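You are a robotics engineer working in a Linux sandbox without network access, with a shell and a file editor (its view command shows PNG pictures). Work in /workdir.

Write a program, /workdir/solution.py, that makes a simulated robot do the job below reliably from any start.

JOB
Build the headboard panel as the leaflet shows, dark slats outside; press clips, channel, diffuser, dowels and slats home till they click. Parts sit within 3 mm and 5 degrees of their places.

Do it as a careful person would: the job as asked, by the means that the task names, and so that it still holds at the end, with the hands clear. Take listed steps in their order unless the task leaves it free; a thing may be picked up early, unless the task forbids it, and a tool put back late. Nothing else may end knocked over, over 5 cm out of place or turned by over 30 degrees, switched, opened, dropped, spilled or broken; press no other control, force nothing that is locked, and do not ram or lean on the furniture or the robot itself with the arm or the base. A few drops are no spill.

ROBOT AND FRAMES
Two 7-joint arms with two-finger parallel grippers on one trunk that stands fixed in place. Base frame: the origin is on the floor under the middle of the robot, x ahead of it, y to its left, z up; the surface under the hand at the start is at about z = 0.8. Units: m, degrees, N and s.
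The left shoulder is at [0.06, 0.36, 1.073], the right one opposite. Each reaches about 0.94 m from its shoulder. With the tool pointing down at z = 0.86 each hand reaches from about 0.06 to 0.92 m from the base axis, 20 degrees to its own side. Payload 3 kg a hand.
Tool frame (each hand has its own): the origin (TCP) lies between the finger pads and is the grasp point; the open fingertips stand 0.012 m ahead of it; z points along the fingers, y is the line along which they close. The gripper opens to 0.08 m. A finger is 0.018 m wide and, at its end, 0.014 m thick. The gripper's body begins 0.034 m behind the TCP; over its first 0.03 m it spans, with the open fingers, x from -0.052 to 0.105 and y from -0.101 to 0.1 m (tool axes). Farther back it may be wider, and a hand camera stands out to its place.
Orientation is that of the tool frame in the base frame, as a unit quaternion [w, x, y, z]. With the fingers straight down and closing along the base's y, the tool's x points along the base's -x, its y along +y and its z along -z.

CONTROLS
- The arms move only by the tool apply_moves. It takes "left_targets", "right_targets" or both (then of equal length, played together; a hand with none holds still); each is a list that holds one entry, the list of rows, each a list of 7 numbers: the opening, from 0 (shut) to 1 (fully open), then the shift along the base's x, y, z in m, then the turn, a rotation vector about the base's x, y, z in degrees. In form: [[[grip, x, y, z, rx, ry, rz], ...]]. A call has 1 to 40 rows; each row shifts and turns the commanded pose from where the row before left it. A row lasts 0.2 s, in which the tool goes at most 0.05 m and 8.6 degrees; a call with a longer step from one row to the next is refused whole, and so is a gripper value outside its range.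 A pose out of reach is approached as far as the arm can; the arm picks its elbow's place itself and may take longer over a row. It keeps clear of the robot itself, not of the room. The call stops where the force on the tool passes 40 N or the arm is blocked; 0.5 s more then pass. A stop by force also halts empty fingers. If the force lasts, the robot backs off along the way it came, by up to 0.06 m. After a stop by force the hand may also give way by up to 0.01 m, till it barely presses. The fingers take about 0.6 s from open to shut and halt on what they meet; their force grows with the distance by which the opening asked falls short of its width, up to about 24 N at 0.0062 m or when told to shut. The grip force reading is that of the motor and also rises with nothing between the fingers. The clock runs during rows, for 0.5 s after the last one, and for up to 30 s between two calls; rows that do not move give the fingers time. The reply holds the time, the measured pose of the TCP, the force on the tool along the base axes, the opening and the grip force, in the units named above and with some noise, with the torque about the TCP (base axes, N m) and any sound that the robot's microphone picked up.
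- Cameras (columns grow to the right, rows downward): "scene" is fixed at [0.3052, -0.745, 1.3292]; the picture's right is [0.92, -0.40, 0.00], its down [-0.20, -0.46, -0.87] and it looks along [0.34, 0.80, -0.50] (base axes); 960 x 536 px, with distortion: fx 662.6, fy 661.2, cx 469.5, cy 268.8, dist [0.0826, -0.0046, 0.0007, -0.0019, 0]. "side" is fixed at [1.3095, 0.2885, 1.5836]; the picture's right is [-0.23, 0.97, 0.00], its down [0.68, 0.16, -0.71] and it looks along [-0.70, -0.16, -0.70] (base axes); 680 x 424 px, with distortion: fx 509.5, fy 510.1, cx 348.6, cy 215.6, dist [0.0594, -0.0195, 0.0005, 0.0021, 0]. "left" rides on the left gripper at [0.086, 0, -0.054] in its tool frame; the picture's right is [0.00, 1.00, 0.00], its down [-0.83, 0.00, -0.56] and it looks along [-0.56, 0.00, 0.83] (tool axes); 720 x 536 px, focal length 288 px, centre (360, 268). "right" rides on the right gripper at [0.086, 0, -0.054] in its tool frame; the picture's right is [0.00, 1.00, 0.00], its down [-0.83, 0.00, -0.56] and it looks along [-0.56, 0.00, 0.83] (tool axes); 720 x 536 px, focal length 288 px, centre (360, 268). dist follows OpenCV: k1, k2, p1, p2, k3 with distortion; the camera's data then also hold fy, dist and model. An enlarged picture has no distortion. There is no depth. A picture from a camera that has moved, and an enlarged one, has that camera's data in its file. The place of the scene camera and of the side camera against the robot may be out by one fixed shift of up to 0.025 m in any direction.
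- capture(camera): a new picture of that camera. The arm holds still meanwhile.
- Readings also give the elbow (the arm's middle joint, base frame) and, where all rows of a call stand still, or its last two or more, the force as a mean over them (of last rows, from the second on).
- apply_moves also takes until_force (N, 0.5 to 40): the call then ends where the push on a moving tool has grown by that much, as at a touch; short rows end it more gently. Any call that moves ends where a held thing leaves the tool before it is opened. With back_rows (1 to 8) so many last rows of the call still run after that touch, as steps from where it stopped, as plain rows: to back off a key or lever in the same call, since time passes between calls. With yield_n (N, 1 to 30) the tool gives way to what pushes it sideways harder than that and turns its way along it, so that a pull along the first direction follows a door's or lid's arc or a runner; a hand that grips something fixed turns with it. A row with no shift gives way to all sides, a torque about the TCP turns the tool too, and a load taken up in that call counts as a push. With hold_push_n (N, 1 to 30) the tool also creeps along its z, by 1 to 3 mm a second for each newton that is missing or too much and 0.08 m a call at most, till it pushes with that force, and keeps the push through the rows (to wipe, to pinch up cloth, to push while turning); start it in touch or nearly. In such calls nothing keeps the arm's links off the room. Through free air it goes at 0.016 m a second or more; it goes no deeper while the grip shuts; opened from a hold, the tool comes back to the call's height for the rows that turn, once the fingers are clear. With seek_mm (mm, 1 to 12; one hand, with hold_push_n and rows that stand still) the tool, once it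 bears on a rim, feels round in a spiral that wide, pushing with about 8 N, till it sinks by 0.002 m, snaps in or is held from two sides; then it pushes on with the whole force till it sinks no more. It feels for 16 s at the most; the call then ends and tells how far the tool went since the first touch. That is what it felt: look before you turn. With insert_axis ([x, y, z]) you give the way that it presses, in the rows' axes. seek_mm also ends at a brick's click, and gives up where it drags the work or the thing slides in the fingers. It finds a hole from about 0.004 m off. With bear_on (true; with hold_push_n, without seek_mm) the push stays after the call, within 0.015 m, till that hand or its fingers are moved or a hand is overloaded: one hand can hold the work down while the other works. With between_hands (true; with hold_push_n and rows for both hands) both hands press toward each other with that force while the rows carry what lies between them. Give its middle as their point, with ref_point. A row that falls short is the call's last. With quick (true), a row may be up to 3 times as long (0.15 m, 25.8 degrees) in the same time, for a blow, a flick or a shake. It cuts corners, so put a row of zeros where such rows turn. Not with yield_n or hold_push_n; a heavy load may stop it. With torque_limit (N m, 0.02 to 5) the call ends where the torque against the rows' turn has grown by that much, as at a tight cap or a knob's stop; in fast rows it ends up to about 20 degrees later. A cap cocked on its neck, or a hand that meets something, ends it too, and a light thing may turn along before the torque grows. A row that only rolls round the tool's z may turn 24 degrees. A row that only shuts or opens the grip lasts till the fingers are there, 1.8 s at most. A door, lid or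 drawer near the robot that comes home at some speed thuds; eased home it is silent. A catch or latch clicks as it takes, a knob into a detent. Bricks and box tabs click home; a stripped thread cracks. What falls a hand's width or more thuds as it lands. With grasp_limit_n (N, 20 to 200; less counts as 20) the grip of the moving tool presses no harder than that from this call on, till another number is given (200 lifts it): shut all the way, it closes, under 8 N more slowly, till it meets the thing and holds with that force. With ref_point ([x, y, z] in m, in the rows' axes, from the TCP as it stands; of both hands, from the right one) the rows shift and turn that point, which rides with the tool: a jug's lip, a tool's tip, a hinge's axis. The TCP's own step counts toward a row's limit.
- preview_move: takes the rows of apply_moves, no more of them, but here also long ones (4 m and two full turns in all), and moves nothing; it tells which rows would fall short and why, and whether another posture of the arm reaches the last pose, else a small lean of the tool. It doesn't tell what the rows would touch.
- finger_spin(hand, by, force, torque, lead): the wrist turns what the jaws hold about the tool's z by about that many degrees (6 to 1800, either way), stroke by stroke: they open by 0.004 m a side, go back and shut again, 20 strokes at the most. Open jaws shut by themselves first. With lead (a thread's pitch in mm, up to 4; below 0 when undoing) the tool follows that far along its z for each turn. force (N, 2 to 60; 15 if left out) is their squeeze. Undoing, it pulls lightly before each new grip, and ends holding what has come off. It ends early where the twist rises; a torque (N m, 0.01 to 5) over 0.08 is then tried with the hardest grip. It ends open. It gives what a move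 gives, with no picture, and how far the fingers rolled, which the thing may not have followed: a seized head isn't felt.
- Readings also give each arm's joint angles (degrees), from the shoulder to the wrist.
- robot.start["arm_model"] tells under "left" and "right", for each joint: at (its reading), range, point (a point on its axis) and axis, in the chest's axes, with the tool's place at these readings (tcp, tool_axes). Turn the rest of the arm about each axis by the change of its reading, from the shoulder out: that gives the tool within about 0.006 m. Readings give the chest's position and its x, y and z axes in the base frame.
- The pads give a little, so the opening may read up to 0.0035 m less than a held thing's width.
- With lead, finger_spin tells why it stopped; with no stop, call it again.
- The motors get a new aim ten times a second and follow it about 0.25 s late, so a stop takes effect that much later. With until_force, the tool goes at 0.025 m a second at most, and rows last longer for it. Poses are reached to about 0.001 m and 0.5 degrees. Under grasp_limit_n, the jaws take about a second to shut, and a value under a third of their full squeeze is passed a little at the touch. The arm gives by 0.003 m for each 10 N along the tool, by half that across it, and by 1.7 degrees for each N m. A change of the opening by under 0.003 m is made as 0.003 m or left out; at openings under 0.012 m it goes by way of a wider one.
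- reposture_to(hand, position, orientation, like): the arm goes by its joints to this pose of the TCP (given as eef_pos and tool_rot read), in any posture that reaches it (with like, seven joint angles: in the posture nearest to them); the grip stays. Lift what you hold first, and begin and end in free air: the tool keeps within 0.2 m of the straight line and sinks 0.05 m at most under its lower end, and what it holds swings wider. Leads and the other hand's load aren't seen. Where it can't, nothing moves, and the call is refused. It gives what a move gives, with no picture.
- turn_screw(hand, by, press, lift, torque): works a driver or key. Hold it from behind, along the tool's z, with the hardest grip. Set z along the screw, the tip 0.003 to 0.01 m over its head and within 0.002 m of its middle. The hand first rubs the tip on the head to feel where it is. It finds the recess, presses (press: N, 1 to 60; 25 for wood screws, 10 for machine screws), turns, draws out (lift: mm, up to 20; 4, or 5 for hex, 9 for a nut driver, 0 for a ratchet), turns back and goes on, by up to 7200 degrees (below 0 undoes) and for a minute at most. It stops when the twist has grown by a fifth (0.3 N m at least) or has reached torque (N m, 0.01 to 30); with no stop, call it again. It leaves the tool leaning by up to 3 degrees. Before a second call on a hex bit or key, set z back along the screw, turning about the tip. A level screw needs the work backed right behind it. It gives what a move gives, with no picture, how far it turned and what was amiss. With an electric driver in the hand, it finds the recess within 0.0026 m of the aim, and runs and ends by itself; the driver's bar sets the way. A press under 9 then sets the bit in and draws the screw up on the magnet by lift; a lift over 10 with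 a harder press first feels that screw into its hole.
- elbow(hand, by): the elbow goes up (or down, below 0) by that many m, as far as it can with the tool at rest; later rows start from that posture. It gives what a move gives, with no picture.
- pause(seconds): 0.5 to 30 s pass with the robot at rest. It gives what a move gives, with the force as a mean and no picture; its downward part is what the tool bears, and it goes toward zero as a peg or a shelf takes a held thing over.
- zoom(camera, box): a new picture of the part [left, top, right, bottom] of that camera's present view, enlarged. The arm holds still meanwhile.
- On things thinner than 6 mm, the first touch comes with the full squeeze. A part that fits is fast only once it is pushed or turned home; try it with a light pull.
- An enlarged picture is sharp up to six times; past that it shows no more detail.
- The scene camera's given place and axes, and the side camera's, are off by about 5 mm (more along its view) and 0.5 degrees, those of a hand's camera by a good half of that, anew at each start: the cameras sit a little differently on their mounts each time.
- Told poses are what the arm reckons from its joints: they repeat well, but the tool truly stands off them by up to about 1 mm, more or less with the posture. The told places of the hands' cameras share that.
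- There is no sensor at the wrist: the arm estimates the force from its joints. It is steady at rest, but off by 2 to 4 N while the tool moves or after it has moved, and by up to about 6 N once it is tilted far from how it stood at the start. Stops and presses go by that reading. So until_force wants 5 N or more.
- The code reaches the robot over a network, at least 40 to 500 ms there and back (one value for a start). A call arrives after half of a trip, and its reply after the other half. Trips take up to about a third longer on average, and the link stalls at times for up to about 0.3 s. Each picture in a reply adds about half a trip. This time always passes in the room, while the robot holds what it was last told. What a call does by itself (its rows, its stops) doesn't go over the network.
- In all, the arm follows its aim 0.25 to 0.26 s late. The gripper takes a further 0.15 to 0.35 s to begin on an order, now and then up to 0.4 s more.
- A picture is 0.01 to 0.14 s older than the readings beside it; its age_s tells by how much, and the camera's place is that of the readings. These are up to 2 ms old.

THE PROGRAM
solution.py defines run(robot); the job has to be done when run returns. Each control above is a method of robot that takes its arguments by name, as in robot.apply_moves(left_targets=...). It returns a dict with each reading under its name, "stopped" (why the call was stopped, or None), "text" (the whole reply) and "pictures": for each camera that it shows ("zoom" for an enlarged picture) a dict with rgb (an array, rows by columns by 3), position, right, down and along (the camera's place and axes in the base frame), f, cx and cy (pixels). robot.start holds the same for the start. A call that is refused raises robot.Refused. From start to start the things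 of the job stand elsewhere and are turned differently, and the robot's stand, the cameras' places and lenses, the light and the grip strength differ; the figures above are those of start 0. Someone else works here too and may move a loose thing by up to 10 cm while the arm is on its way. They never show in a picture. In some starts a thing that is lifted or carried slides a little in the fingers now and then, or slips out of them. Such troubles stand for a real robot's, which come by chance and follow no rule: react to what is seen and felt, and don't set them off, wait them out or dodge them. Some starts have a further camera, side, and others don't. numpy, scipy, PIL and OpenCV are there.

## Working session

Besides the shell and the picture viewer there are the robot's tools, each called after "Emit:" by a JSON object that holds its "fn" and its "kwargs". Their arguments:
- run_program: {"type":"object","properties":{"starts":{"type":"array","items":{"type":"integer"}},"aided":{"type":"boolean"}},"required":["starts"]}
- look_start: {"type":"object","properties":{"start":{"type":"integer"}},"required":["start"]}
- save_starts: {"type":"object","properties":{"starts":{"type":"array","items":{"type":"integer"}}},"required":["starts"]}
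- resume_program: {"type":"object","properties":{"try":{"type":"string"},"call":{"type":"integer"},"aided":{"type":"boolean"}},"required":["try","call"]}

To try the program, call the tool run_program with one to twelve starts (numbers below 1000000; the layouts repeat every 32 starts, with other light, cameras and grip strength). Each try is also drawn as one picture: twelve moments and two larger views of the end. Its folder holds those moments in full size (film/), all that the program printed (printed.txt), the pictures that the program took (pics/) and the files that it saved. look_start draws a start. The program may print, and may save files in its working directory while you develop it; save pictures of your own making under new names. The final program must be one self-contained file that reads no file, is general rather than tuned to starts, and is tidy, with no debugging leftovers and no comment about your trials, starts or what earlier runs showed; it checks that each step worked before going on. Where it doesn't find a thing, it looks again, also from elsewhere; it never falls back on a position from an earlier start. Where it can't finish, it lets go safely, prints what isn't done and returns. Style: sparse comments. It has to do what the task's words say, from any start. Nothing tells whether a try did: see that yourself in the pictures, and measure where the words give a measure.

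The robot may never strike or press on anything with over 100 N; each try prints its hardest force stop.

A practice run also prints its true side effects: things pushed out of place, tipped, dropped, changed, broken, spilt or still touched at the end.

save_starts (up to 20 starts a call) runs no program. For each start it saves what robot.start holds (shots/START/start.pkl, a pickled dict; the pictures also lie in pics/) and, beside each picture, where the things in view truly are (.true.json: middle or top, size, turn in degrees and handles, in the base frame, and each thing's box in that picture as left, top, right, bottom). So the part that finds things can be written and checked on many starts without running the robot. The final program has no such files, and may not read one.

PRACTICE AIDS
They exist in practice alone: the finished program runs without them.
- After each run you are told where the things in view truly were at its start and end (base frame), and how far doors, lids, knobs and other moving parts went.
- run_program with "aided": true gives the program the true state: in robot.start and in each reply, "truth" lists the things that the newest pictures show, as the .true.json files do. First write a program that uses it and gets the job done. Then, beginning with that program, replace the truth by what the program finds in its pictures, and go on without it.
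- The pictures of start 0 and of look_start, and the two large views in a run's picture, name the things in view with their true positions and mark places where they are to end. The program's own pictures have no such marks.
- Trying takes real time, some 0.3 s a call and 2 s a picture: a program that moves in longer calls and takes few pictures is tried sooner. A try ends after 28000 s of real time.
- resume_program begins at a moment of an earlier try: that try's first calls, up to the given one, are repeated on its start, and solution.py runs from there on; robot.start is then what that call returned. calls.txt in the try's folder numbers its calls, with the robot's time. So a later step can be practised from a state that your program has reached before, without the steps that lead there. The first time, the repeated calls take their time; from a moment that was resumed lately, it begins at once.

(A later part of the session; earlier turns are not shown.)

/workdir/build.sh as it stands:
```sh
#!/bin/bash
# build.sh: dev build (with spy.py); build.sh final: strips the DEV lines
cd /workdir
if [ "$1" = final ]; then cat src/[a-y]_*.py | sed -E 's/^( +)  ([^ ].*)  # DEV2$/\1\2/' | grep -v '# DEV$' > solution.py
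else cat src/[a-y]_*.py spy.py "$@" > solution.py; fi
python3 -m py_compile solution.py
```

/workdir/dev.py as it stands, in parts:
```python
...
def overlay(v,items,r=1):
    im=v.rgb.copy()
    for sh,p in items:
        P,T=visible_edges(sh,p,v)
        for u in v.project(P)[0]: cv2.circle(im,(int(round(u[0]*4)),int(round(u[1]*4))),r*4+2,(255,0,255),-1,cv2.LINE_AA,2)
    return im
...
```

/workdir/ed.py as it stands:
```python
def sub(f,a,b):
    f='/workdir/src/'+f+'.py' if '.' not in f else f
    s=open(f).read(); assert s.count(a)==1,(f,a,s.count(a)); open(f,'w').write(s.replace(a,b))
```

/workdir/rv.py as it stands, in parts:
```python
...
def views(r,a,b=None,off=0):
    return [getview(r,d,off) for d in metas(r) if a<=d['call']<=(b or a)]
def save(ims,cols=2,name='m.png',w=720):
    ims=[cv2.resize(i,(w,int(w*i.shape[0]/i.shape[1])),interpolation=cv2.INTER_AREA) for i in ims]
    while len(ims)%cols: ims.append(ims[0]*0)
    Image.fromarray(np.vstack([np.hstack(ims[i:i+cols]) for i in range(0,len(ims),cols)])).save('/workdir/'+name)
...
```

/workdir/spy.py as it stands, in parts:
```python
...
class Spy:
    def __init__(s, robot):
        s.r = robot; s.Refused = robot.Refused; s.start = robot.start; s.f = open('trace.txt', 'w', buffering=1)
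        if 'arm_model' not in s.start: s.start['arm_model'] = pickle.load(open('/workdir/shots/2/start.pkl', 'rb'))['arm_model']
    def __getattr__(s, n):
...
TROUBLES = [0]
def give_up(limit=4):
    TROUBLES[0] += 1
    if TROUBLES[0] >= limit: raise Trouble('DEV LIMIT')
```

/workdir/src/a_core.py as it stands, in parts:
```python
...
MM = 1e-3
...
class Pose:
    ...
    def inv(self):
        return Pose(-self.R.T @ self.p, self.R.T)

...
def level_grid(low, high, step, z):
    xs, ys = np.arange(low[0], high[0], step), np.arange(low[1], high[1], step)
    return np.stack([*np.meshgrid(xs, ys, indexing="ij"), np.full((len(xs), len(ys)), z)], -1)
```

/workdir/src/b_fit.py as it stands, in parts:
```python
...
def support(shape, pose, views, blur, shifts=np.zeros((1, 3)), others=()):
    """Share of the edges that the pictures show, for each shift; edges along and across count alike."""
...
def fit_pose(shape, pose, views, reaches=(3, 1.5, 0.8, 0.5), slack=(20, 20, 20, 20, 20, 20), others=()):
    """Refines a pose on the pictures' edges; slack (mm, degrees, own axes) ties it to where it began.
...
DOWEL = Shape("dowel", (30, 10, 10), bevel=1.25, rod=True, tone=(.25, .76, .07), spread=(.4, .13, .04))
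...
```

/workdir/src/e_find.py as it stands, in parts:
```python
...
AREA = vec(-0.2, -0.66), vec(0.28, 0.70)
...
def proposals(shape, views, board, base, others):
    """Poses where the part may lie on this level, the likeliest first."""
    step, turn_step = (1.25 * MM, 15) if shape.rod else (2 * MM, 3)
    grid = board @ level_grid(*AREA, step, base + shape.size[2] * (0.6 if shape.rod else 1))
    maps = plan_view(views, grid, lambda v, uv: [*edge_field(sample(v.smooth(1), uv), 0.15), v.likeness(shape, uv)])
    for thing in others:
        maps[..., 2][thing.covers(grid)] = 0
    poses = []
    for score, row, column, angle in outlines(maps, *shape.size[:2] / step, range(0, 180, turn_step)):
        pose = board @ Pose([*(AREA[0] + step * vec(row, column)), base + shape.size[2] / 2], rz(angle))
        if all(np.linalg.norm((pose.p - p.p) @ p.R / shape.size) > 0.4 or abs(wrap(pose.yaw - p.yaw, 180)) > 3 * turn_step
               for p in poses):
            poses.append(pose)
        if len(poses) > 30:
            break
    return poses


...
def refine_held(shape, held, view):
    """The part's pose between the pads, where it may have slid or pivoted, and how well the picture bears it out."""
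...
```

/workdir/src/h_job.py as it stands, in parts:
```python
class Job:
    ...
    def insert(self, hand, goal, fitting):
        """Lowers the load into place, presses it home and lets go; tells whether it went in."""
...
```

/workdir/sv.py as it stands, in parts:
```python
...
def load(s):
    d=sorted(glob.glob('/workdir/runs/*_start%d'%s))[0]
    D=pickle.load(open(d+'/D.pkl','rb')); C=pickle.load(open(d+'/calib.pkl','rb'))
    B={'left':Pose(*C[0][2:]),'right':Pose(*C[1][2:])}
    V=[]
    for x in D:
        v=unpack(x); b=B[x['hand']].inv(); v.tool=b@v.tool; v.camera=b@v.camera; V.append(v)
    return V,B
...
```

```bash
cd /workdir && python3 - <<'EOF'
import sys; sys.path.insert(0,'/workdir')
from ed import sub
sub('e_find','''    grid = board @ level_grid(*AREA, step, base + shape.size[2] * (0.6 if shape.rod else 1))
''','''    grid = board @ level_grid(AREA[0], AREA[1] - (0.07 * shape.rod, 0), step, base + shape.size[2] * (0.6 if shape.rod else 1))
''')
sub('spy.py','give_up(limit=4)','give_up(limit=7)')
EOF
./build.sh
```

```text
(no output)
```

Emit:
{"fn": "run_program", "kwargs": {"starts": [71,74,66,64]}}

```text
start 71: the program ran to its end; ended at 1577 s after 808 calls; force stops 0; side effects: none; picture: runs/020_start71/film.png
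truly, at the start (base frame, m): oak edge rail middle [0.527, -0.387, 0.82], turned -3.0 degrees; oak edge rail middle [0.49, -0.45, 0.82], turned 0.0 degrees; yellow diode bar middle [0.525, -0.287, 0.813], turned -90.0 degrees; steel channel clip middle [0.402, -0.253, 0.817], turned -64.0 degrees; steel channel clip middle [0.353, -0.315, 0.817], turned 62.0 degrees; aluminium light channel middle [0.622, -0.229, 0.816], turned 87.0 degrees; opal diffuser middle [0.525, -0.339, 0.815], turned -90.0 degrees; slat dowel middle [0.44, 0.426, 0.805], turned 157.0 degrees; slat dowel middle [0.521, 0.372, 0.814], turned -74.0 degrees; slat dowel middle [0.609, 0.373, 0.814], turned 52.0 degrees; slat dowel middle [0.349, 0.434, 0.805], turned 170.0 degrees; slat dowel middle [0.335, -0.071, 0.812], turned -156.0 degrees; slat dowel middle [0.419, 0.101, 0.814], turned -11.0 degrees; slat dowel middle [0.404, 0.18, 0.814], turned 43.0 degrees; slat dowel middle [0.409, 0.234, 0.814], turned 17.0 degrees; pale oak slat middle [0.525, 0.335, 0.818], turned -90.0 degrees
truly, at the end (base frame, m): oak edge rail middle [0.383, -0.05, 0.838], turned 90.0 degrees; oak edge rail middle [0.598, -0.05, 0.838], turned 90.0 degrees; yellow diode bar middle [0.49, -0.05, 0.837], turned -90.0 degrees; steel channel clip middle [0.546, -0.05, 0.835], turned -90.0 degrees; steel channel clip middle [0.436, -0.05, 0.835], turned 90.0 degrees; aluminium light channel middle [0.491, -0.05, 0.839], turned 90.0 degrees; opal diffuser middle [0.491, -0.05, 0.85], turned -90.0 degrees; slat dowel middle [0.431, -0.102, 0.83], turned 1.0 degrees; slat dowel middle [0.551, -0.102, 0.83], turned -15.0 degrees; slat dowel middle [0.431, -0.154, 0.83], turned -17.0 degrees; slat dowel middle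 [0.431, 0.002, 0.83], turned 1.0 degrees; slat dowel middle [0.551, -0.154, 0.83], turned -16.0 degrees; slat dowel middle [0.431, 0.054, 0.83], turned -15.0 degrees; slat dowel middle [0.551, 0.002, 0.83], turned 14.0 degrees; slat dowel middle [0.551, 0.054, 0.83], turned -15.0 degrees; pale oak slat middle [0.491, 0.002, 0.836], turned -90.0 degrees
The panel is assembled.

start 74: the program ran to its end; ended at 2273 s after 1022 calls; force stops 1, the hardest at 40 N; side effects: none; picture: runs/020_start74/film.png
truly, at the start (base frame, m): oak edge rail middle [0.54, -0.245, 0.82], turned 0.0 degrees; oak edge rail middle [0.54, -0.3, 0.82], turned 0.0 degrees; yellow diode bar middle [0.575, -0.137, 0.813], turned -90.0 degrees; steel channel clip middle [0.425, -0.104, 0.817], turned 114.0 degrees; steel channel clip middle [0.408, -0.153, 0.817], turned 65.0 degrees; aluminium light channel middle [0.575, -0.085, 0.816], turned -90.0 degrees; opal diffuser middle [0.602, -0.188, 0.815], turned 99.0 degrees; slat dowel middle [0.528, 0.601, 0.805], turned 43.0 degrees; slat dowel middle [0.492, 0.562, 0.805], turned 48.0 degrees; slat dowel middle [0.562, 0.552, 0.805], turned -110.0 degrees; slat dowel middle [0.371, 0.433, 0.805], turned -39.0 degrees; slat dowel middle [0.456, 0.317, 0.814], turned -56.0 degrees; slat dowel middle [0.394, 0.126, 0.814], turned -73.0 degrees; slat dowel middle [0.4, 0.332, 0.814], turned -39.0 degrees; slat dowel middle [0.379, -0.051, 0.809], turned 136.0 degrees; pale oak slat middle [0.646, 0.549, 0.817], turned 7.0 degrees
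truly, at the end (base frame, m): oak edge rail middle [0.648, 0.101, 0.838], turned 90.0 degrees; oak edge rail middle [0.433, 0.1, 0.838], turned 90.0 degrees; yellow diode bar middle [0.54, 0.101, 0.837], turned -90.0 degrees; steel channel clip middle [0.486, 0.1, 0.835], turned 90.0 degrees; steel channel clip middle [0.596, 0.1, 0.835], turned 90.0 degrees; aluminium light channel middle [0.541, 0.1, 0.839], turned -90.0 degrees; opal diffuser middle [0.541, 0.1, 0.85], turned 90.0 degrees; slat dowel middle [0.481, 0.152, 0.83], turned -17.0 degrees; slat dowel middle [0.481, 0.048, 0.83], turned -74.0 degrees; slat dowel middle [0.481, -0.004, 0.83], turned 105.0 degrees; slat dowel middle [0.48, 0.204, 0.83], turned 135.0 degrees; slat dowel middle [0.601, 0.048, 0.831], turned -15.0 degrees; slat dowel middle [0.601, -0.004, 0.831], turned 15.0 degrees; slat dowel middle [0.601, 0.204, 0.83], turned 44.0 degrees; slat dowel middle [0.601, 0.152, 0.831], turned -75.0 degrees; pale oak slat middle [0.541, 0.152, 0.836], turned 90.0 degrees
The panel is assembled.

start 66: the program ran to its end; ended at 3048 s after 1433 calls; force stops 0; side effects: none; picture: runs/020_start66/film.png
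truly, at the start (base frame, m): oak edge rail middle [0.54, -0.345, 0.82], turned 0.0 degrees; oak edge rail middle [0.488, -0.398, 0.82], turned 8.0 degrees; yellow diode bar middle [0.575, -0.237, 0.813], turned -90.0 degrees; steel channel clip middle [0.382, -0.331, 0.814], turned 133.0 degrees; steel channel clip middle [0.425, -0.26, 0.817], turned -90.0 degrees; aluminium light channel middle [0.575, -0.185, 0.816], turned -90.0 degrees; opal diffuser middle [0.575, -0.289, 0.815], turned -90.0 degrees; slat dowel middle [0.479, 0.292, 0.814], turned 46.0 degrees; slat dowel middle [0.517, 0.336, 0.814], turned -91.0 degrees; slat dowel middle [0.459, 0.345, 0.814], turned -95.0 degrees; slat dowel middle [0.393, 0.327, 0.814], turned -85.0 degrees; slat dowel middle [0.378, 0.364, 0.805], turned -168.0 degrees; slat dowel middle [0.425, 0.229, 0.824], turned -90.0 degrees; slat dowel middle [0.455, 0.165, 0.814], turned -17.0 degrees; slat dowel middle [0.368, 0.116, 0.805], turned 1.0 degrees; pale oak slat middle [0.667, 0.396, 0.818], turned 81.0 degrees
truly, at the end (base frame, m): oak edge rail middle [0.649, -0.001, 0.838], turned 90.0 degrees; oak edge rail middle [0.434, -0.001, 0.838], turned 90.0 degrees; yellow diode bar middle [0.541, -0.001, 0.837], turned -90.0 degrees; steel channel clip middle [0.486, -0.001, 0.835], turned 90.0 degrees; steel channel clip middle [0.596, -0.001, 0.835], turned -90.0 degrees; aluminium light channel middle [0.541, -0.001, 0.839], turned -90.0 degrees; opal diffuser middle [0.541, -0.001, 0.85], turned -90.0 degrees; slat dowel middle [0.481, -0.053, 0.83], turned -15.0 degrees; slat dowel middle [0.481, -0.105, 0.831], turned 15.0 degrees; slat dowel middle [0.481, 0.051, 0.83], turned -16.0 degrees; slat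 dowel middle [0.481, 0.103, 0.831], turned 15.0 degrees; slat dowel middle [0.601, 0.051, 0.831], turned 15.0 degrees; slat dowel middle [0.601, -0.053, 0.831], turned 105.0 degrees; slat dowel middle [0.602, 0.103, 0.831], turned 75.0 degrees; slat dowel middle [0.601, -0.105, 0.831], turned -105.0 degrees; pale oak slat middle [0.541, 0.051, 0.836], turned 90.0 degrees
The panel is assembled.

start 64: the program ran to its end; ended at 1747 s after 848 calls; force stops 0; side effects: hb dowel5 is still touched; picture: runs/020_start64/film.png
truly, at the start (base frame, m): oak edge rail middle [0.69, -0.295, 0.82], turned 0.0 degrees; oak edge rail middle [0.69, -0.35, 0.82], turned 0.0 degrees; yellow diode bar middle [0.69, -0.189, 0.813], turned -96.0 degrees; steel channel clip middle [0.525, -0.082, 0.808], turned -97.0 degrees; steel channel clip middle [0.568, -0.179, 0.817], turned -54.0 degrees; aluminium light channel middle [0.725, -0.135, 0.816], turned -90.0 degrees; opal diffuser middle [0.725, -0.239, 0.815], turned -90.0 degrees; slat dowel middle [0.557, 0.525, 0.805], turned 105.0 degrees; slat dowel middle [0.785, 0.536, 0.805], turned 42.0 degrees; slat dowel middle [0.643, 0.421, 0.814], turned 80.0 degrees; slat dowel middle [0.668, 0.509, 0.805], turned 162.0 degrees; slat dowel middle [0.532, 0.24, 0.811], turned 143.0 degrees; slat dowel middle [0.548, 0.301, 0.814], turned 14.0 degrees; slat dowel middle [0.601, 0.325, 0.814], turned -22.0 degrees; slat dowel middle [0.526, 0.016, 0.805], turned 16.0 degrees; pale oak slat middle [0.766, 0.444, 0.818], turned 106.0 degrees
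truly, at the end (base frame, m): oak edge rail middle [0.583, 0.049, 0.838], turned 90.0 degrees; oak edge rail middle [0.799, 0.05, 0.838], turned 90.0 degrees; yellow diode bar middle [0.69, 0.051, 0.837], turned -90.0 degrees; steel channel clip middle [0.746, 0.05, 0.835], turned 90.0 degrees; steel channel clip middle [0.636, 0.05, 0.835], turned -90.0 degrees; aluminium light channel middle [0.691, 0.05, 0.839], turned -90.0 degrees; opal diffuser middle [0.691, 0.05, 0.85], turned -90.0 degrees; slat dowel middle [0.557, 0.525, 0.805], turned 105.0 degrees; slat dowel middle [0.785, 0.536, 0.805], turned 42.0 degrees; slat dowel middle [0.678, -0.073, 0.832], turned 55.0 degrees; slat dowel middle [0.668, 0.509, 0.805], turned 162.0 degrees; slat dowel middle [0.691, -0.02, 0.95], turned 45.0 degrees; slat dowel middle [0.548, 0.301, 0.814], turned 14.0 degrees; slat dowel middle [0.601, 0.325, 0.814], turned -22.0 degrees; slat dowel middle [0.526, 0.016, 0.805], turned 16.0 degrees; pale oak slat middle [0.766, 0.444, 0.818], turned 106.0 degrees
Stopped, because DEV LIMIT. Not fitted: 8 x dowel, 2 x pale slat, 2 x dark slat.
```

```bash
cd /workdir && cp solution.py sol_020.py
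for s in 71 74 66 64; do echo == $s; grep -E "TROUBLE|recover" runs/020_start$s/log.txt | cut -c1-170; done; sed -n '/advance pale slat 2/,$p' runs/020_start71/log.txt | cut -c1-170
```

```text
== 71
 105 TROUBLE the rail is not where it was
== 74
 638 TROUBLE something is in the way of the fingers at the dowel
 681 TROUBLE there is no room to put the dowel down
 684 recover: there is no room to put the dowel down
 685 recover: there is no room to put the dowel down
 686 recover: there is no room to put the dowel down
 795 TROUBLE the grip on the dowel is not right
== 66
 587 TROUBLE the dowel has slipped out
 747 TROUBLE the dowel has slipped out
 839 TROUBLE the dowel has slipped out
 938 TROUBLE the left arm was stopped: stopped in row 11 (left hand): the held thing left the tool; the commanded pose is now the measured one
1018 TROUBLE the dowel is not where it was
1249 TROUBLE the grip on the dowel is not right
== 64
 176 TROUBLE the clip is not where it was
 213 TROUBLE the clip is not where it was
 395 TROUBLE the dowel has slipped out
 482 TROUBLE the dowel has slipped out
 667 TROUBLE the right arm was stopped: stopped in row 5 (right hand): the held thing left the tool; the commanded pose is now the measured one
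 754 TROUBLE the right arm was stopped: stopped in row 5 (right hand): the held thing left the tool; the commanded pose is now the measured one
 843 TROUBLE there is no room to put the dowel down
 846 recover: there is no room to put the dowel down
 847 recover: there is no room to put the dowel down
 848 recover: there is no room to put the dowel down
 701 --- advance pale slat 2 cpu 108
 707 inspect left pale slat [ 34.7 255.2  -9.2] yaw 0.0 rv [-0.  0.] moved 1.0 worth 0.95 last 0.94
 707 plan left pale slat direct score 12.0 margin 5.0 opening 40.0 [ 34.7 255.2   1.2] yaw 0.0 rv [-0.  0.]
 710 picked left pale slat width 29.2 of 30.0 off [-0.1  0.1 -0.2]
 714 held left pale slat [-0.1 -0.  10.2] -> [-0.2  0.2  9.6] turn [ 0.1 -0.5  0.1] worth 0.90
 714 board left [0.3 0.3 0.1] yaw -0.13 q 0.60
 716    hover [ 0.1  0.1 25.1] F [ 1.6  0.  -2.6] w 29.2 snaps 12 
 717    touch [ 0.2 -0.3  1.6] F [ 0.3 -1.1  0.5] w 29.2 snaps 12 stopped in row 14 (left hand): the force on the tool changed
 718    push 14 [ 0.2 -0.5  1.3] F [-0.5  1.6 13.1] w 29.2 snaps 12 
 719    push 20 [-0.2  0.   0.4] F [-1.9  3.3 18.2] w 29.2 snaps 13 
 724 board left [-0.1  0.1  0.2] yaw -0.11 q 0.62
 724 placed pale slat gaps [-0.2 -0.3 -0.6 -0.2 -0.3 -0.6] worth 0.90 felt True
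 724 --- advance pale slat 1 cpu 109
 729 inspect left pale slat [ 34.6 385.   -8.9] yaw 0.0 rv [-0.  0.] moved 0.5 worth 0.95 last 0.94
 729 plan left pale slat direct score 12.0 margin 5.0 opening 40.0 [ 34.6 385.    1.5] yaw 0.0 rv [-0.  0.]
 732 picked left pale slat width 29.2 of 30.0 off [-0.3 -0.6  0.1]
 736 held left pale slat [-0.3  0.  10.5] -> [-0.5 -0.  10.9] turn [ 0. -0.  0.] worth 0.87
 736 board left [ 0.1 -0.3 -0.1] yaw -0.15 q 0.60
 744    hover [-0.8 -0.3 23.9] F [-0.7 -0.5 -2. ] w 29.2 snaps 13 
 745    touch [-0.2 -0.2  0.8] F [ 1.6  0.  -0.9] w 29.2 snaps 13 stopped in row 13 (left hand): the force on the tool changed
 746    push 14 [-0.1 -0.4  0.5] F [ 0.2  2.  13.6] w 29.2 snaps 13 
 747    push 20 [-0.2 -0.2 -0.6] F [ 0.2  3.3 18.6] w 29.2 snaps 14 
 752 board left [-0.3 -0.1  0.3] yaw -0.18 q 0.63
 752 placed pale slat gaps [ 0.2  0.2 -1.2  0.2  0.2 -0.7] worth 0.92 felt True
 752 --- advance dark slat 2 cpu 110
 757 inspect left dark slat [ 34.7 320.1  -8.6] yaw 0.0 rv [0. 0.] moved 0.1 worth 0.92 last 0.92
 757 plan left dark slat direct score 12.0 margin 5.0 opening 40.0 [ 34.7 320.1   1.8] yaw 0.0 rv [0. 0.]
 760 picked left dark slat width 29.2 of 30.0 off [ 0.1 -0.1 -0.8]
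 764 held left dark slat [0.1 0.  9.6] -> [-0.  -0.  10.4] turn [0.  0.1 0. ] worth 0.89
 764 board left [ 0.1 -0.  -0.2] yaw -0.00 q 0.69
 772    hover [-0.1  0.3 24.8] F [ 1.2  0.  -0.7] w 29.2 snaps 14 
 773    touch [-0.6 -0.   0.4] F [1.6 1.4 1.5] w 29.2 snaps 14 
 774    push 14 [-0.2  0.1 -0.6] F [-1.1  3.2 13.6] w 29.2 snaps 15 
 779 board left [-0.1  0.1  0.1] yaw -0.09 q 0.73
 779 placed dark slat gaps [ 0.2 -0.5 -0.6  0.2  0.2 -1. ] worth 0.88 felt True
 779 --- advance dark slat 1 cpu 111
 784 inspect left dark slat [ 34.7 190.2  -8.8] yaw -0.0 rv [0. 0.] moved 0.3 worth 0.92 last 0.92
 784 plan left dark slat direct score 12.0 margin 5.0 opening 40.0 [ 34.7 190.2   1.6] yaw -0.0 rv [0. 0.]
 788 picked left dark slat width 29.2 of 30.0 off [ 0.3  0.3 -0.7]
 792 held left dark slat [ 0.3 -0.   9.7] -> [-0.  -0.  10.4] turn [-0.  -0.  -0.1] worth 0.87
 792 board left [ 0.2  0.3 -0.1] yaw -0.14 q 0.68
 800    hover [-0.   0.4 25.4] F [ 0.9 -0.6 -2.5] w 29.2 snaps 15 
 801    touch [0.1 0.1 0.8] F [ 0.8  1.1 -1.7] w 29.2 snaps 15 stopped in row 14 (left hand): the force on the tool changed
 802    push 14 [-0.1 -0.4 -0.9] F [-2.5  1.4 11.9] w 29.2 snaps 16 
 807 board left [-3. -3.  0.] yaw -0.14 q 0.00
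 807 placed dark slat gaps [ 0.1 -0.2 -0.6  0.1 -0.2 -1. ] worth 0.84 felt True
```

View /workdir/runs/020_start71/film.png

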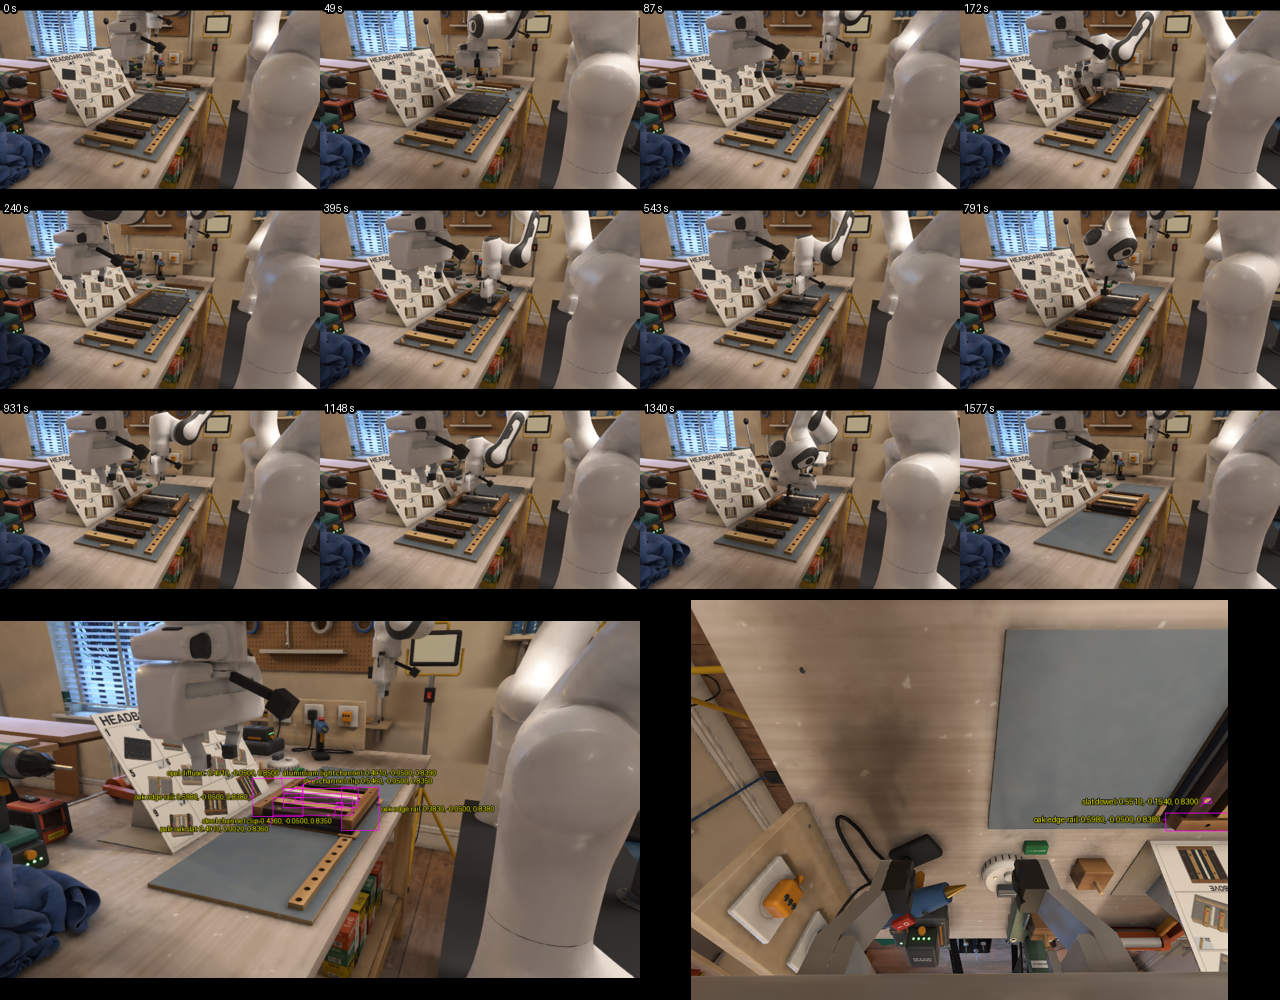

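```bash
cd /workdir && sed -n '/advance dowel 8/,$p' runs/020_start64/log.txt | grep -v survey | cut -c1-180 | head -70
```

```text
 377 --- advance dowel 8 cpu 69
 382 inspect right dowel [-158.  190.  -17.] yaw 4.4 rv [  0.3 -25.8] moved 0.6 worth 0.90 last 0.86
 382 plan right dowel direct score 8.4 margin 3.8 opening 20.0 [-151.7  190.5   -2.4] yaw -175.6 rv [-0.  25.8]
 386 picked right dowel width 8.3 of 10.0 off [0.3 0.1 0.7]
 393 held right dowel [-12.6   0.   10.8] -> [-19.4   0.   14.8] turn [ 0.  -6.6 -0. ] worth 0.75
 394 set down right dowel [ 15.7 -44.8   5.6] yaw -179.9 rv [-180.    0.] tilt 7
 395 TROUBLE the dowel has slipped out
 428 --- advance dowel 8 cpu 92
 432 inspect right dowel [ -9.3 -48.1   5.6] yaw 29.6 rv [-0.  0.] moved 0.7 worth 0.91 last 0.89
 432 plan right dowel direct score 11.9 margin 4.0 opening 20.0 [-19.7 -54.1  14.5] yaw 29.6 rv [0. 0.]
 436 picked right dowel width 8.3 of 10.0 off [ 0.2 -0.4  0.5]
 442 held right dowel [-12.    0.    9.4] -> [-19.7   0.   15. ] turn [ 0.  -7.5 -0. ] worth 0.73
 443 set down right dowel [ 15.7 -74.8   5.6] yaw -179.9 rv [180.  -0.] tilt 7
 448 --- advance dowel 8 cpu 102
 453 inspect right dowel [  8.5 -71.7   5.6] yaw -179.6 rv [-0. -0.] moved 7.8 worth 0.90 last 0.88
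 453 plan right dowel direct score 17.0 margin 4.0 opening 20.0 [ -3.5 -71.8  14.5] yaw 0.4 rv [0. 0.]
 457 picked right dowel width 8.3 of 10.0 off [-0.2  0.4  0.5]
 463 held right dowel [-12.2  -0.    9.4] -> [-18.5  -0.   13.6] turn [ 0.  -5.8 -0. ] worth 0.74
 464 set down right dowel [ 15.7 -74.8   5.6] yaw -179.9 rv [-180.   -0.] tilt 6
 469 --- advance dowel 8 cpu 111
 474 inspect right dowel [  9.4 -74.7   5.6] yaw -179.8 rv [-0.  0.] moved 6.3 worth 0.91 last 0.90
 474 plan right dowel direct score 17.0 margin 4.0 opening 20.0 [ -2.6 -74.8  14.5] yaw 0.2 rv [-0. -0.]
 477 picked right dowel width 8.3 of 10.0 off [ 0.2 -0.  -1. ]
 482 TROUBLE the dowel has slipped out
 517 --- advance dowel 8 cpu 125
 521 inspect right dowel [ -4.4 -55.9   5.6] yaw 46.9 rv [-0. -0.] moved 0.6 worth 0.91 last 0.90
 521 plan right dowel direct score 11.8 margin 4.0 opening 20.0 [-12.6 -64.6  14.5] yaw 46.9 rv [-0. -0.]
 524 picked right dowel width 8.3 of 10.0 off [-0.3  0.2  1.7]
 530 held right dowel [-12.1  -0.   10.6] -> [-18.1   0.   15. ] turn [-0.  -5.6  0.1] worth 0.74
 531 set down right dowel [ 15.7 -74.8   5.6] yaw -180.0 rv [180.   0.] tilt 6
 536 --- advance dowel 8 cpu 134
 541 inspect right dowel [  9.7 -74.6   5.6] yaw -179.9 rv [-0.  0.] moved 6.1 worth 0.92 last 0.89
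 541 plan right dowel direct score 17.0 margin 4.0 opening 20.0 [ -2.3 -74.7  14.5] yaw 0.1 rv [-0. -0.]
 544 picked right dowel width 8.3 of 10.0 off [0.3 0.1 0.2]
 550 held right dowel [-11.7   0.    9.1] -> [-18.8  -0.   14.2] turn [ 0.  -6.7 -0. ] worth 0.73
 551 set down right dowel [ 15.7 -74.8   5.6] yaw -179.9 rv [180.   0.] tilt 7
 556 --- advance dowel 8 cpu 143
 561 inspect right dowel [  9.1 -75.    5.6] yaw -180.0 rv [0. 0.] moved 6.6 worth 0.91 last 0.89
 561 plan right dowel direct score 17.0 margin 4.0 opening 20.0 [ -2.9 -75.   14.5] yaw 0.0 rv [-0. -0.]
 564 picked right dowel width 8.3 of 10.0 off [-0.4  0.1 -0.5]
 570 held right dowel [-12.4  -0.    8.4] -> [-19.7   0.   13.9] turn [-0. -7.  0.] worth 0.75
 571 set down right dowel [ 15.7 -74.8   5.6] yaw -180.0 rv [-180.    0.] tilt 7
 576 --- advance dowel 8 cpu 151
 581 inspect right dowel [  8.6 -74.6   5.6] yaw -179.8 rv [-0.  0.] moved 7.1 worth 0.91 last 0.89
 581 plan right dowel direct score 17.0 margin 4.0 opening 20.0 [ -3.4 -74.6  14.5] yaw 0.2 rv [-0. -0.]
 584 picked right dowel width 8.3 of 10.0 off [ 0.2  0.3 -0.6]
 590 held right dowel [-11.8  -0.    8.3] -> [-18.7   0.   13.2] turn [ 0.  -6.6 -0. ] worth 0.74
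 591 set down right dowel [ 15.7 -74.8   5.6] yaw -179.9 rv [-180.   -0.] tilt 7
 596 --- advance dowel 8 cpu 159
 601 inspect right dowel [  8.9 -74.7   5.6] yaw -179.8 rv [-0.  0.] moved 6.8 worth 0.91 last 0.90
 601 plan right dowel direct score 17.0 margin 4.0 opening 20.0 [ -3.1 -74.8  14.5] yaw 0.2 rv [-0. -0.]
 604 picked right dowel width 8.3 of 10.0 off [-0.1 -0.  -0.2]
 610 held right dowel [-12.1  -0.    8.7] -> [-19.8  -0.   14.6] turn [ 0.  -6.8 -0.1] worth 0.76
 611 set down right dowel [ 15.7 -74.8   5.6] yaw -179.8 rv [180.   0.] tilt 7
 616 --- advance dowel 8 cpu 167
 621 inspect right dowel [  7.6 -74.9   5.6] yaw -179.9 rv [0. 0.] moved 8.2 worth 0.91 last 0.89
 621 plan right dowel direct score 17.0 margin 4.0 opening 20.0 [ -4.4 -74.9  14.5] yaw 0.1 rv [-0. -0.]
 624 picked right dowel width 8.3 of 10.0 off [-0.   0.1 -0.4]
 630 held right dowel [-12.   -0.    8.5] -> [-19.7  -0.   14.2] turn [-0.  -7.2  0. ] worth 0.75
 631 set down right dowel [ 15.7 -74.8   5.6] yaw -179.9 rv [180.  -0.] tilt 7
 636 --- advance dowel 8 cpu 175
 641 inspect right dowel [  8.2 -74.6   5.6] yaw 180.0 rv [0. 0.] moved 7.5 worth 0.91 last 0.90
 641 plan right dowel direct score 17.0 margin 4.0 opening 20.0 [ -3.8 -74.6  14.5] yaw -0.0 rv [ 0. -0.]
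 644 picked right dowel width 8.3 of 10.0 off [ 0.1  0.2 -0.3]
 650 held right dowel [-11.8  -0.    8.7] -> [-19.9  -0.   14.3] turn [ 0.  -7.6 -0. ] worth 0.74
 651 set down right dowel [ 15.7 -74.8   5.6] yaw -179.9 rv [-180.    0.] tilt 7
 656 --- advance dowel 8 cpu 183
 661 inspect right dowel [  8.1 -74.8   5.6] yaw -179.9 rv [0. 0.] moved 7.6 worth 0.91 last 0.89
 661 plan right dowel direct score 17.0 margin 4.0 opening 20.0 [ -3.9 -74.8  14.5] yaw 0.1 rv [-0. -0.]
 664 picked right dowel width 8.3 of 10.0 off [ 0.5  0.3 -0.1]
```

```bash
cd /workdir && sed -n '/advance dowel 8/,/advance pale/p' runs/020_start66/log.txt | grep -vE "survey|board|hover|touch|push|placed|offer" | cut -c1-150 | sed -n 8,75p
```

```text
 303 inspect left dowel [ 9.2 59.1  5. ] yaw 180.0 rv [0. 0.] moved 5.8 worth 0.91 last 0.90
 303 plan left dowel direct score 17.0 margin 4.0 opening 20.0 [-2.8 59.1 13.9] yaw -0.0 rv [ 0. -0.]
 306 picked left dowel width 8.5 of 10.0 off [-0.2  0.   0.7]
 312 held left dowel [-12.2   0.    9.6] -> [-11.5   0.    9.4] turn [-0.   0.3 -0. ] worth 0.74
 327 held right dowel [-0.1 -0.  15.5] -> [ 0.5  0.  15.4] turn [-0.  -0.4  0. ] worth 0.88
 338 --- advance dowel 7 cpu 63
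 344 inspect left dowel [-61.8 292.3 -13. ] yaw 135.9 rv [-0. -0.] moved 0.8 worth 0.89 last 0.87
 344 plan left dowel direct score 11.8 margin 4.0 opening 20.0 [-70.5 300.6  -4.1] yaw -44.1 rv [-0.  0.]
 347 picked left dowel width 8.5 of 10.0 off [-0.3  0.2 -0.5]
 353 held left dowel [-12.3  -0.    8.4] -> [-17.4  -0.2  12.5] turn [-0.  -4.4  0.1] worth 0.77
 354 set down left dowel [15. 60.  5.] yaw 179.9 rv [180.   0.] tilt 4
 359 --- advance dowel 7 cpu 77
 364 inspect left dowel [10.2 60.1  5. ] yaw 179.9 rv [0. 0.] moved 4.8 worth 0.90 last 0.89
 364 plan left dowel direct score 17.0 margin 4.0 opening 20.0 [-1.8 60.1 13.9] yaw -0.1 rv [ 0. -0.]
 367 picked left dowel width 8.5 of 10.0 off [0.1 0.3 0.2]
 373 held left dowel [-11.9  -0.    9.1] -> [-15.7  -0.1  12.3] turn [ 0.  -3.4  0. ] worth 0.72
 374 set down left dowel [15. 60.  5.] yaw 180.0 rv [-180.   -0.] tilt 3
 379 --- advance dowel 7 cpu 91
 384 inspect left dowel [10.8 60.3  5. ] yaw 179.8 rv [0. 0.] moved 4.2 worth 0.90 last 0.89
 384 plan left dowel direct score 17.0 margin 4.0 opening 20.0 [-1.2 60.4 13.9] yaw -0.2 rv [ 0. -0.]
 387 picked left dowel width 8.5 of 10.0 off [0.5 0.2 0.4]
 393 held left dowel [-11.5  -0.    9.3] -> [-17.9  -0.2  13.4] turn [-0.  -5.2  0.1] worth 0.75
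 394 set down left dowel [15. 60.  5.] yaw 179.9 rv [180.  -0.] tilt 5
 399 --- advance dowel 7 cpu 104
 404 inspect left dowel [ 9.1 60.   5. ] yaw 179.8 rv [0. 0.] moved 5.9 worth 0.90 last 0.89
 404 plan left dowel direct score 17.0 margin 4.0 opening 20.0 [-2.9 60.  13.9] yaw -0.2 rv [ 0. -0.]
 407 picked left dowel width 8.5 of 10.0 off [-0.1  0.   0.5]
 413 held left dowel [-12.1  -0.    9.4] -> [-19.   -0.2  14.1] turn [-0.  -5.8  0.1] worth 0.75
 414 set down left dowel [15. 60.  5.] yaw 179.9 rv [180.  -0.] tilt 6
 419 --- advance dowel 7 cpu 117
 424 inspect left dowel [ 7.9 60.3  5. ] yaw 179.9 rv [0. 0.] moved 7.1 worth 0.90 last 0.90
 424 plan left dowel direct score 17.0 margin 4.0 opening 20.0 [-4.1 60.3 13.9] yaw -0.1 rv [ 0. -0.]
 427 picked left dowel width 8.5 of 10.0 off [0.1 0.  0.1]
 433 held left dowel [-11.9  -0.    9. ] -> [-18.2  -0.2  13.4] turn [-0.  -5.4  0.1] worth 0.74
 434 set down left dowel [15. 60.  5.] yaw 179.9 rv [180.  -0.] tilt 5
 439 --- advance dowel 7 cpu 130
 444 inspect left dowel [ 7.7 60.2  5. ] yaw -180.0 rv [0. 0.] moved 7.3 worth 0.90 last 0.89
 444 plan left dowel direct score 17.0 margin 4.0 opening 20.0 [-4.3 60.2 13.9] yaw 0.0 rv [ 0. -0.]
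 447 picked left dowel width 8.5 of 10.0 off [ 0.4  0.  -0.2]
 453 held left dowel [-11.6  -0.    8.7] -> [-17.9  -0.2  13.1] turn [-0.  -5.4  0.1] worth 0.74
 454 set down left dowel [15. 60.  5.] yaw 179.9 rv [180.   0.] tilt 5
 459 --- advance dowel 7 cpu 142
 464 inspect left dowel [ 8.8 60.3  5. ] yaw -179.4 rv [-0.  0.] moved 6.2 worth 0.90 last 0.89
 464 plan left dowel direct score 17.0 margin 4.0 opening 20.0 [-3.2 60.1 13.9] yaw 0.6 rv [-0. -0.]
 467 picked left dowel width 8.5 of 10.0 off [ 0.3  0.  -0.3]
 473 held left dowel [-11.7   0.    8.6] -> [-11.4   0.    8.6] turn [ 0.   0.3 -0.1] worth 0.74
 491 held right dowel [ 0.6  0.  15.8] -> [ 0.9  0.  15. ] turn [-0.1 -1.1 -0. ] worth 0.88
 508 --- advance dowel 6 cpu 149
 514 inspect left dowel [-81.4 344.7 -13. ] yaw -4.5 rv [ 0. -0.] moved 0.6 worth 0.89 last 0.88
 514 plan left dowel direct score 11.1 margin 4.0 opening 20.0 [-69.5 343.7  -4.1] yaw 175.5 rv [0. 0.]
 518 picked left dowel width 8.5 of 10.0 off [-0.3 -0.3 -0.2]
 525 held left dowel [-11.7  -0.    8.7] -> [-17.8  -0.2  12.9] turn [-0.  -4.7  0.1] worth 0.77
 526 set down left dowel [15. 60.  5.] yaw 179.9 rv [180.   0.] tilt 4
 531 --- advance dowel 6 cpu 160
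 536 inspect left dowel [ 9.4 60.1  5. ] yaw 179.8 rv [0. 0.] moved 5.6 worth 0.91 last 0.90
 536 plan left dowel direct score 17.0 margin 4.0 opening 20.0 [-2.6 60.2 13.9] yaw -0.2 rv [ 0. -0.]
 539 picked left dowel width 8.5 of 10.0 off [ 0.3 -0.1  0.5]
 545 held left dowel [-11.7   0.    9.4] -> [-18.6  -0.2  13.9] turn [-0.  -5.2  0.2] worth 0.77
 546 set down left dowel [15. 60.  5.] yaw 179.8 rv [180.  -0.] tilt 5
 551 --- advance dowel 6 cpu 171
 556 inspect left dowel [ 8.6 59.9  5. ] yaw 179.7 rv [0. 0.] moved 6.4 worth 0.90 last 0.89
 556 plan left dowel direct score 17.0 margin 4.0 opening 20.0 [-3.4 59.9 13.9] yaw -0.3 rv [ 0. -0.]
 559 picked left dowel width 8.5 of 10.0 off [ 0.1 -0.2  0.7]
 565 held left dowel [-11.9   0.    9.6] -> [-19.1  -0.2  14.7] turn [ 0.  -6.2 -0. ] worth 0.77
 566 set down left dowel [15. 60.  5.] yaw -180.0 rv [180.   0.] tilt 6
 571 --- advance dowel 6 cpu 182
 576 inspect left dowel [ 7.9 60.1  5. ] yaw 179.7 rv [-0.  0.] moved 7.1 worth 0.91 last 0.90
 576 plan left dowel direct score 17.0 margin 4.0 opening 20.0 [-4.1 60.2 13.9] yaw -0.3 rv [ 0. -0.]
```

```bash
cd /workdir && f(){ awk -v a=$2 -v b=$3 '$1>=a && $1<=b' runs/020_start$1/trace.txt | sed -E 's/cpu[0-9]+ //; s/\[[-0-9., ]{25,}\]//; s/the commanded pose is now the measured one//' | cut -c1-190; echo; }; f 64 393 395; f 64 477 482; f 64 664 667; f 64 751 754; f 66 583 587; f 66 743 747; f 66 835 839; f 66 935 938; grep -c picked runs/020_start*/log.txt
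```

```text
394 t738 advance/advance/hand_over/repose r [681.8  -0.4 928.2] F [-1.5  1.  -1. ] w0.0   ['stopped (right hand): the held thing left the tool; ']
395 t745 set_down/carry/go/play r [688.    5.1 886.2] F [-0.8 -0.9  0.1] w0.0   

477 t924 advance/pick/set_opening/play r [687.9 -25.  840.7] F [0.2 0.5 0.3] w8.3   
478 t926 advance/pick/feel/play r [687.6 -24.8 857. ] F [-0.2  0.8 -0.7] w8.3  {'until_force': 12} 
479 t927 pick/carry/go/play r [687.8 -24.6 884.9] F [ 0.2  0.4 -0.4] w8.3   
480 t929 hand_over/carry/go/play r [690.3 -19.1 949. ] F [ 0.5  0.1 -0.1] w8.3   
481 t931 advance/advance/hand_over/repose r [680.8  -8.7 939. ] F [-0.6 -0.4  0.8] w0.0   ['stopped (right hand): the held thing left the tool; ']
482 t934 hand_over/carry/go/play r [690.6  11.7 910. ] F [-2.2  0.4 -0.3] w0.0   

664 t1340 advance/pick/set_opening/play r [686.9 -24.7 841.6] F [1.1 0.9 0.5] w8.3   
665 t1342 advance/pick/feel/play r [686.6 -24.8 857.7] F [ 0.4  1.1 -1. ] w8.3  {'until_force': 12} 
666 t1343 pick/carry/go/play r [686.6 -25.  885.4] F [-1.5  0.5  0.2] w8.3   
667 t1345 hand_over/carry/go/play r [690.2 -19.  950.2] F [-0.1  0.5  0.1] w0.0   ['heard: thud', 'stopped in row 5 (right hand): the held thing left the tool; ']

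751 t1520 advance/pick/set_opening/play r [686.2 -25.6 841.6] F [-0.6  1.6  0.4] w8.3   
752 t1521 advance/pick/feel/play r [685.7 -25.3 857.9] F [0.  0.9 0.2] w8.3  {'until_force': 12} 
753 t1523 pick/carry/go/play r [685.6 -25.4 885.3] F [-0.7  1.   0.1] w8.3   
754 t1524 hand_over/carry/go/play r [690.2 -19.6 950.8] F [-0.4  2.1 -0.4] w0.0   ['heard: thud', 'stopped in row 5 (right hand): the held thing left the tool; ']

583 t1284 advance/advance/hand_over/repose l [541.   45.1 950.3] F [ 0.2  0.5 -2. ] w8.5   
584 t1286 hand_over/carry/go/play l [540.5  14.6 909.8] F [-0.4  0.5  0.3] w8.5   
586 t1292 advance/advance/hand_over/repose l [539.9  44.1 949.9] F [0.8 0.7 2.3] w0.0   ['heard: thud', 'stopped (left hand): the held thing left the tool; ']
587 t1298 set_down/carry/go/play l [536.9  59.5 885.1] F [-1.   0.   1.5] w0.0   

743 t1611 advance/advance/hand_over/repose l [540.6  44.4 950.9] F [ 0.6  0.2 -0.6] w8.5   
744 t1612 hand_over/carry/go/play l [540.5  14.5 911.3] F [ 0.8  0.4 -1.4] w8.5   
746 t1618 advance/advance/hand_over/repose l [540.7  44.9 950.8] F [ 0.1 -0.1  0.5] w0.0   ['heard: thud', 'stopped (left hand): the held thing left the tool; ']
747 t1625 set_down/carry/go/play l [539.8  60.6 885.3] F [-0.2 -0.7  1.3] w0.0   

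835 t1821 advance/advance/hand_over/repose l [541.1  45.6 950.5] F [-0.3 -0.8 -0.9] w8.5   
836 t1822 hand_over/carry/go/play l [540.7  15.2 910.2] F [ 1.2  1.6 -0.5] w8.5   
838 t1828 advance/advance/hand_over/repose l [540.6  45.  950.4] F [-0.9  1.4  1.5] w0.0   ['stopped (left hand): the held thing left the tool; ']
839 t1835 set_down/carry/go/play l [541.1  60.1 885.8] F [0.5 1.7 0.9] w0.0   

935 t2022 advance/pick/set_opening/play l [425.5 229.  839.7] F [-0.5  0.  -0.2] w8.9   
936 t2023 advance/pick/feel/play l [425.4 228.9 856. ] F [-1.7 -0.5  0.5] w8.9  {'until_force': 12} 
937 t2025 pick/carry/go/play l [424.6 229.3 885.6] F [1.2 1.6 0.8] w8.9   
938 t2028 install/carry/go/play l [599.6 -12.4 885.6] F [-1.2 -0.8  0.7] w0.0   ['stopped in row 11 (left hand): the held thing left the tool; ']

runs/020_start64/log.txt:27
runs/020_start66/log.txt:43
runs/020_start71/log.txt:20
runs/020_start74/log.txt:27
```

```bash
cd /workdir && cat > /tmp/h.py <<'EOF'
import sys; sys.path.insert(0,'/workdir')
from rv import *
ims=[]
for r,c in (('020_start64',442),('020_start66',353),('020_start66',312)):
    v=views(r,c)[0]; h=v.load.pose
    p,w=refine_held(DOWEL,h,v)
    p0=fit_pose(DOWEL,v.tool@h,[v],(1.5,.8,.5),(3,.5,3,.01,4,.5))[0]
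    print(p.p*1e3,w,(v.tool.inv()@p0).p*1e3,support(DOWEL,p0,[v],.35*MM))
    ims+=[overlay(v,[(DOWEL,p0)]),overlay(v,[(DOWEL,v.tool@p)])]
save(ims[0::2]+ims[1::2],3,'m.png',480)
EOF
python3 /tmp/h.py
```

```text
[-19.71   0.01  14.98] 0.7331022871249098 [-11.12   0.     9.02] [0.45]
[-17.43  -0.18  12.5 ] 0.7674227348272351 [-11.77  -0.03   8.77] [0.68]
[-11.55   0.01   9.38] 0.7441259543100993 [-11.55   0.01   9.38] [0.74]
```

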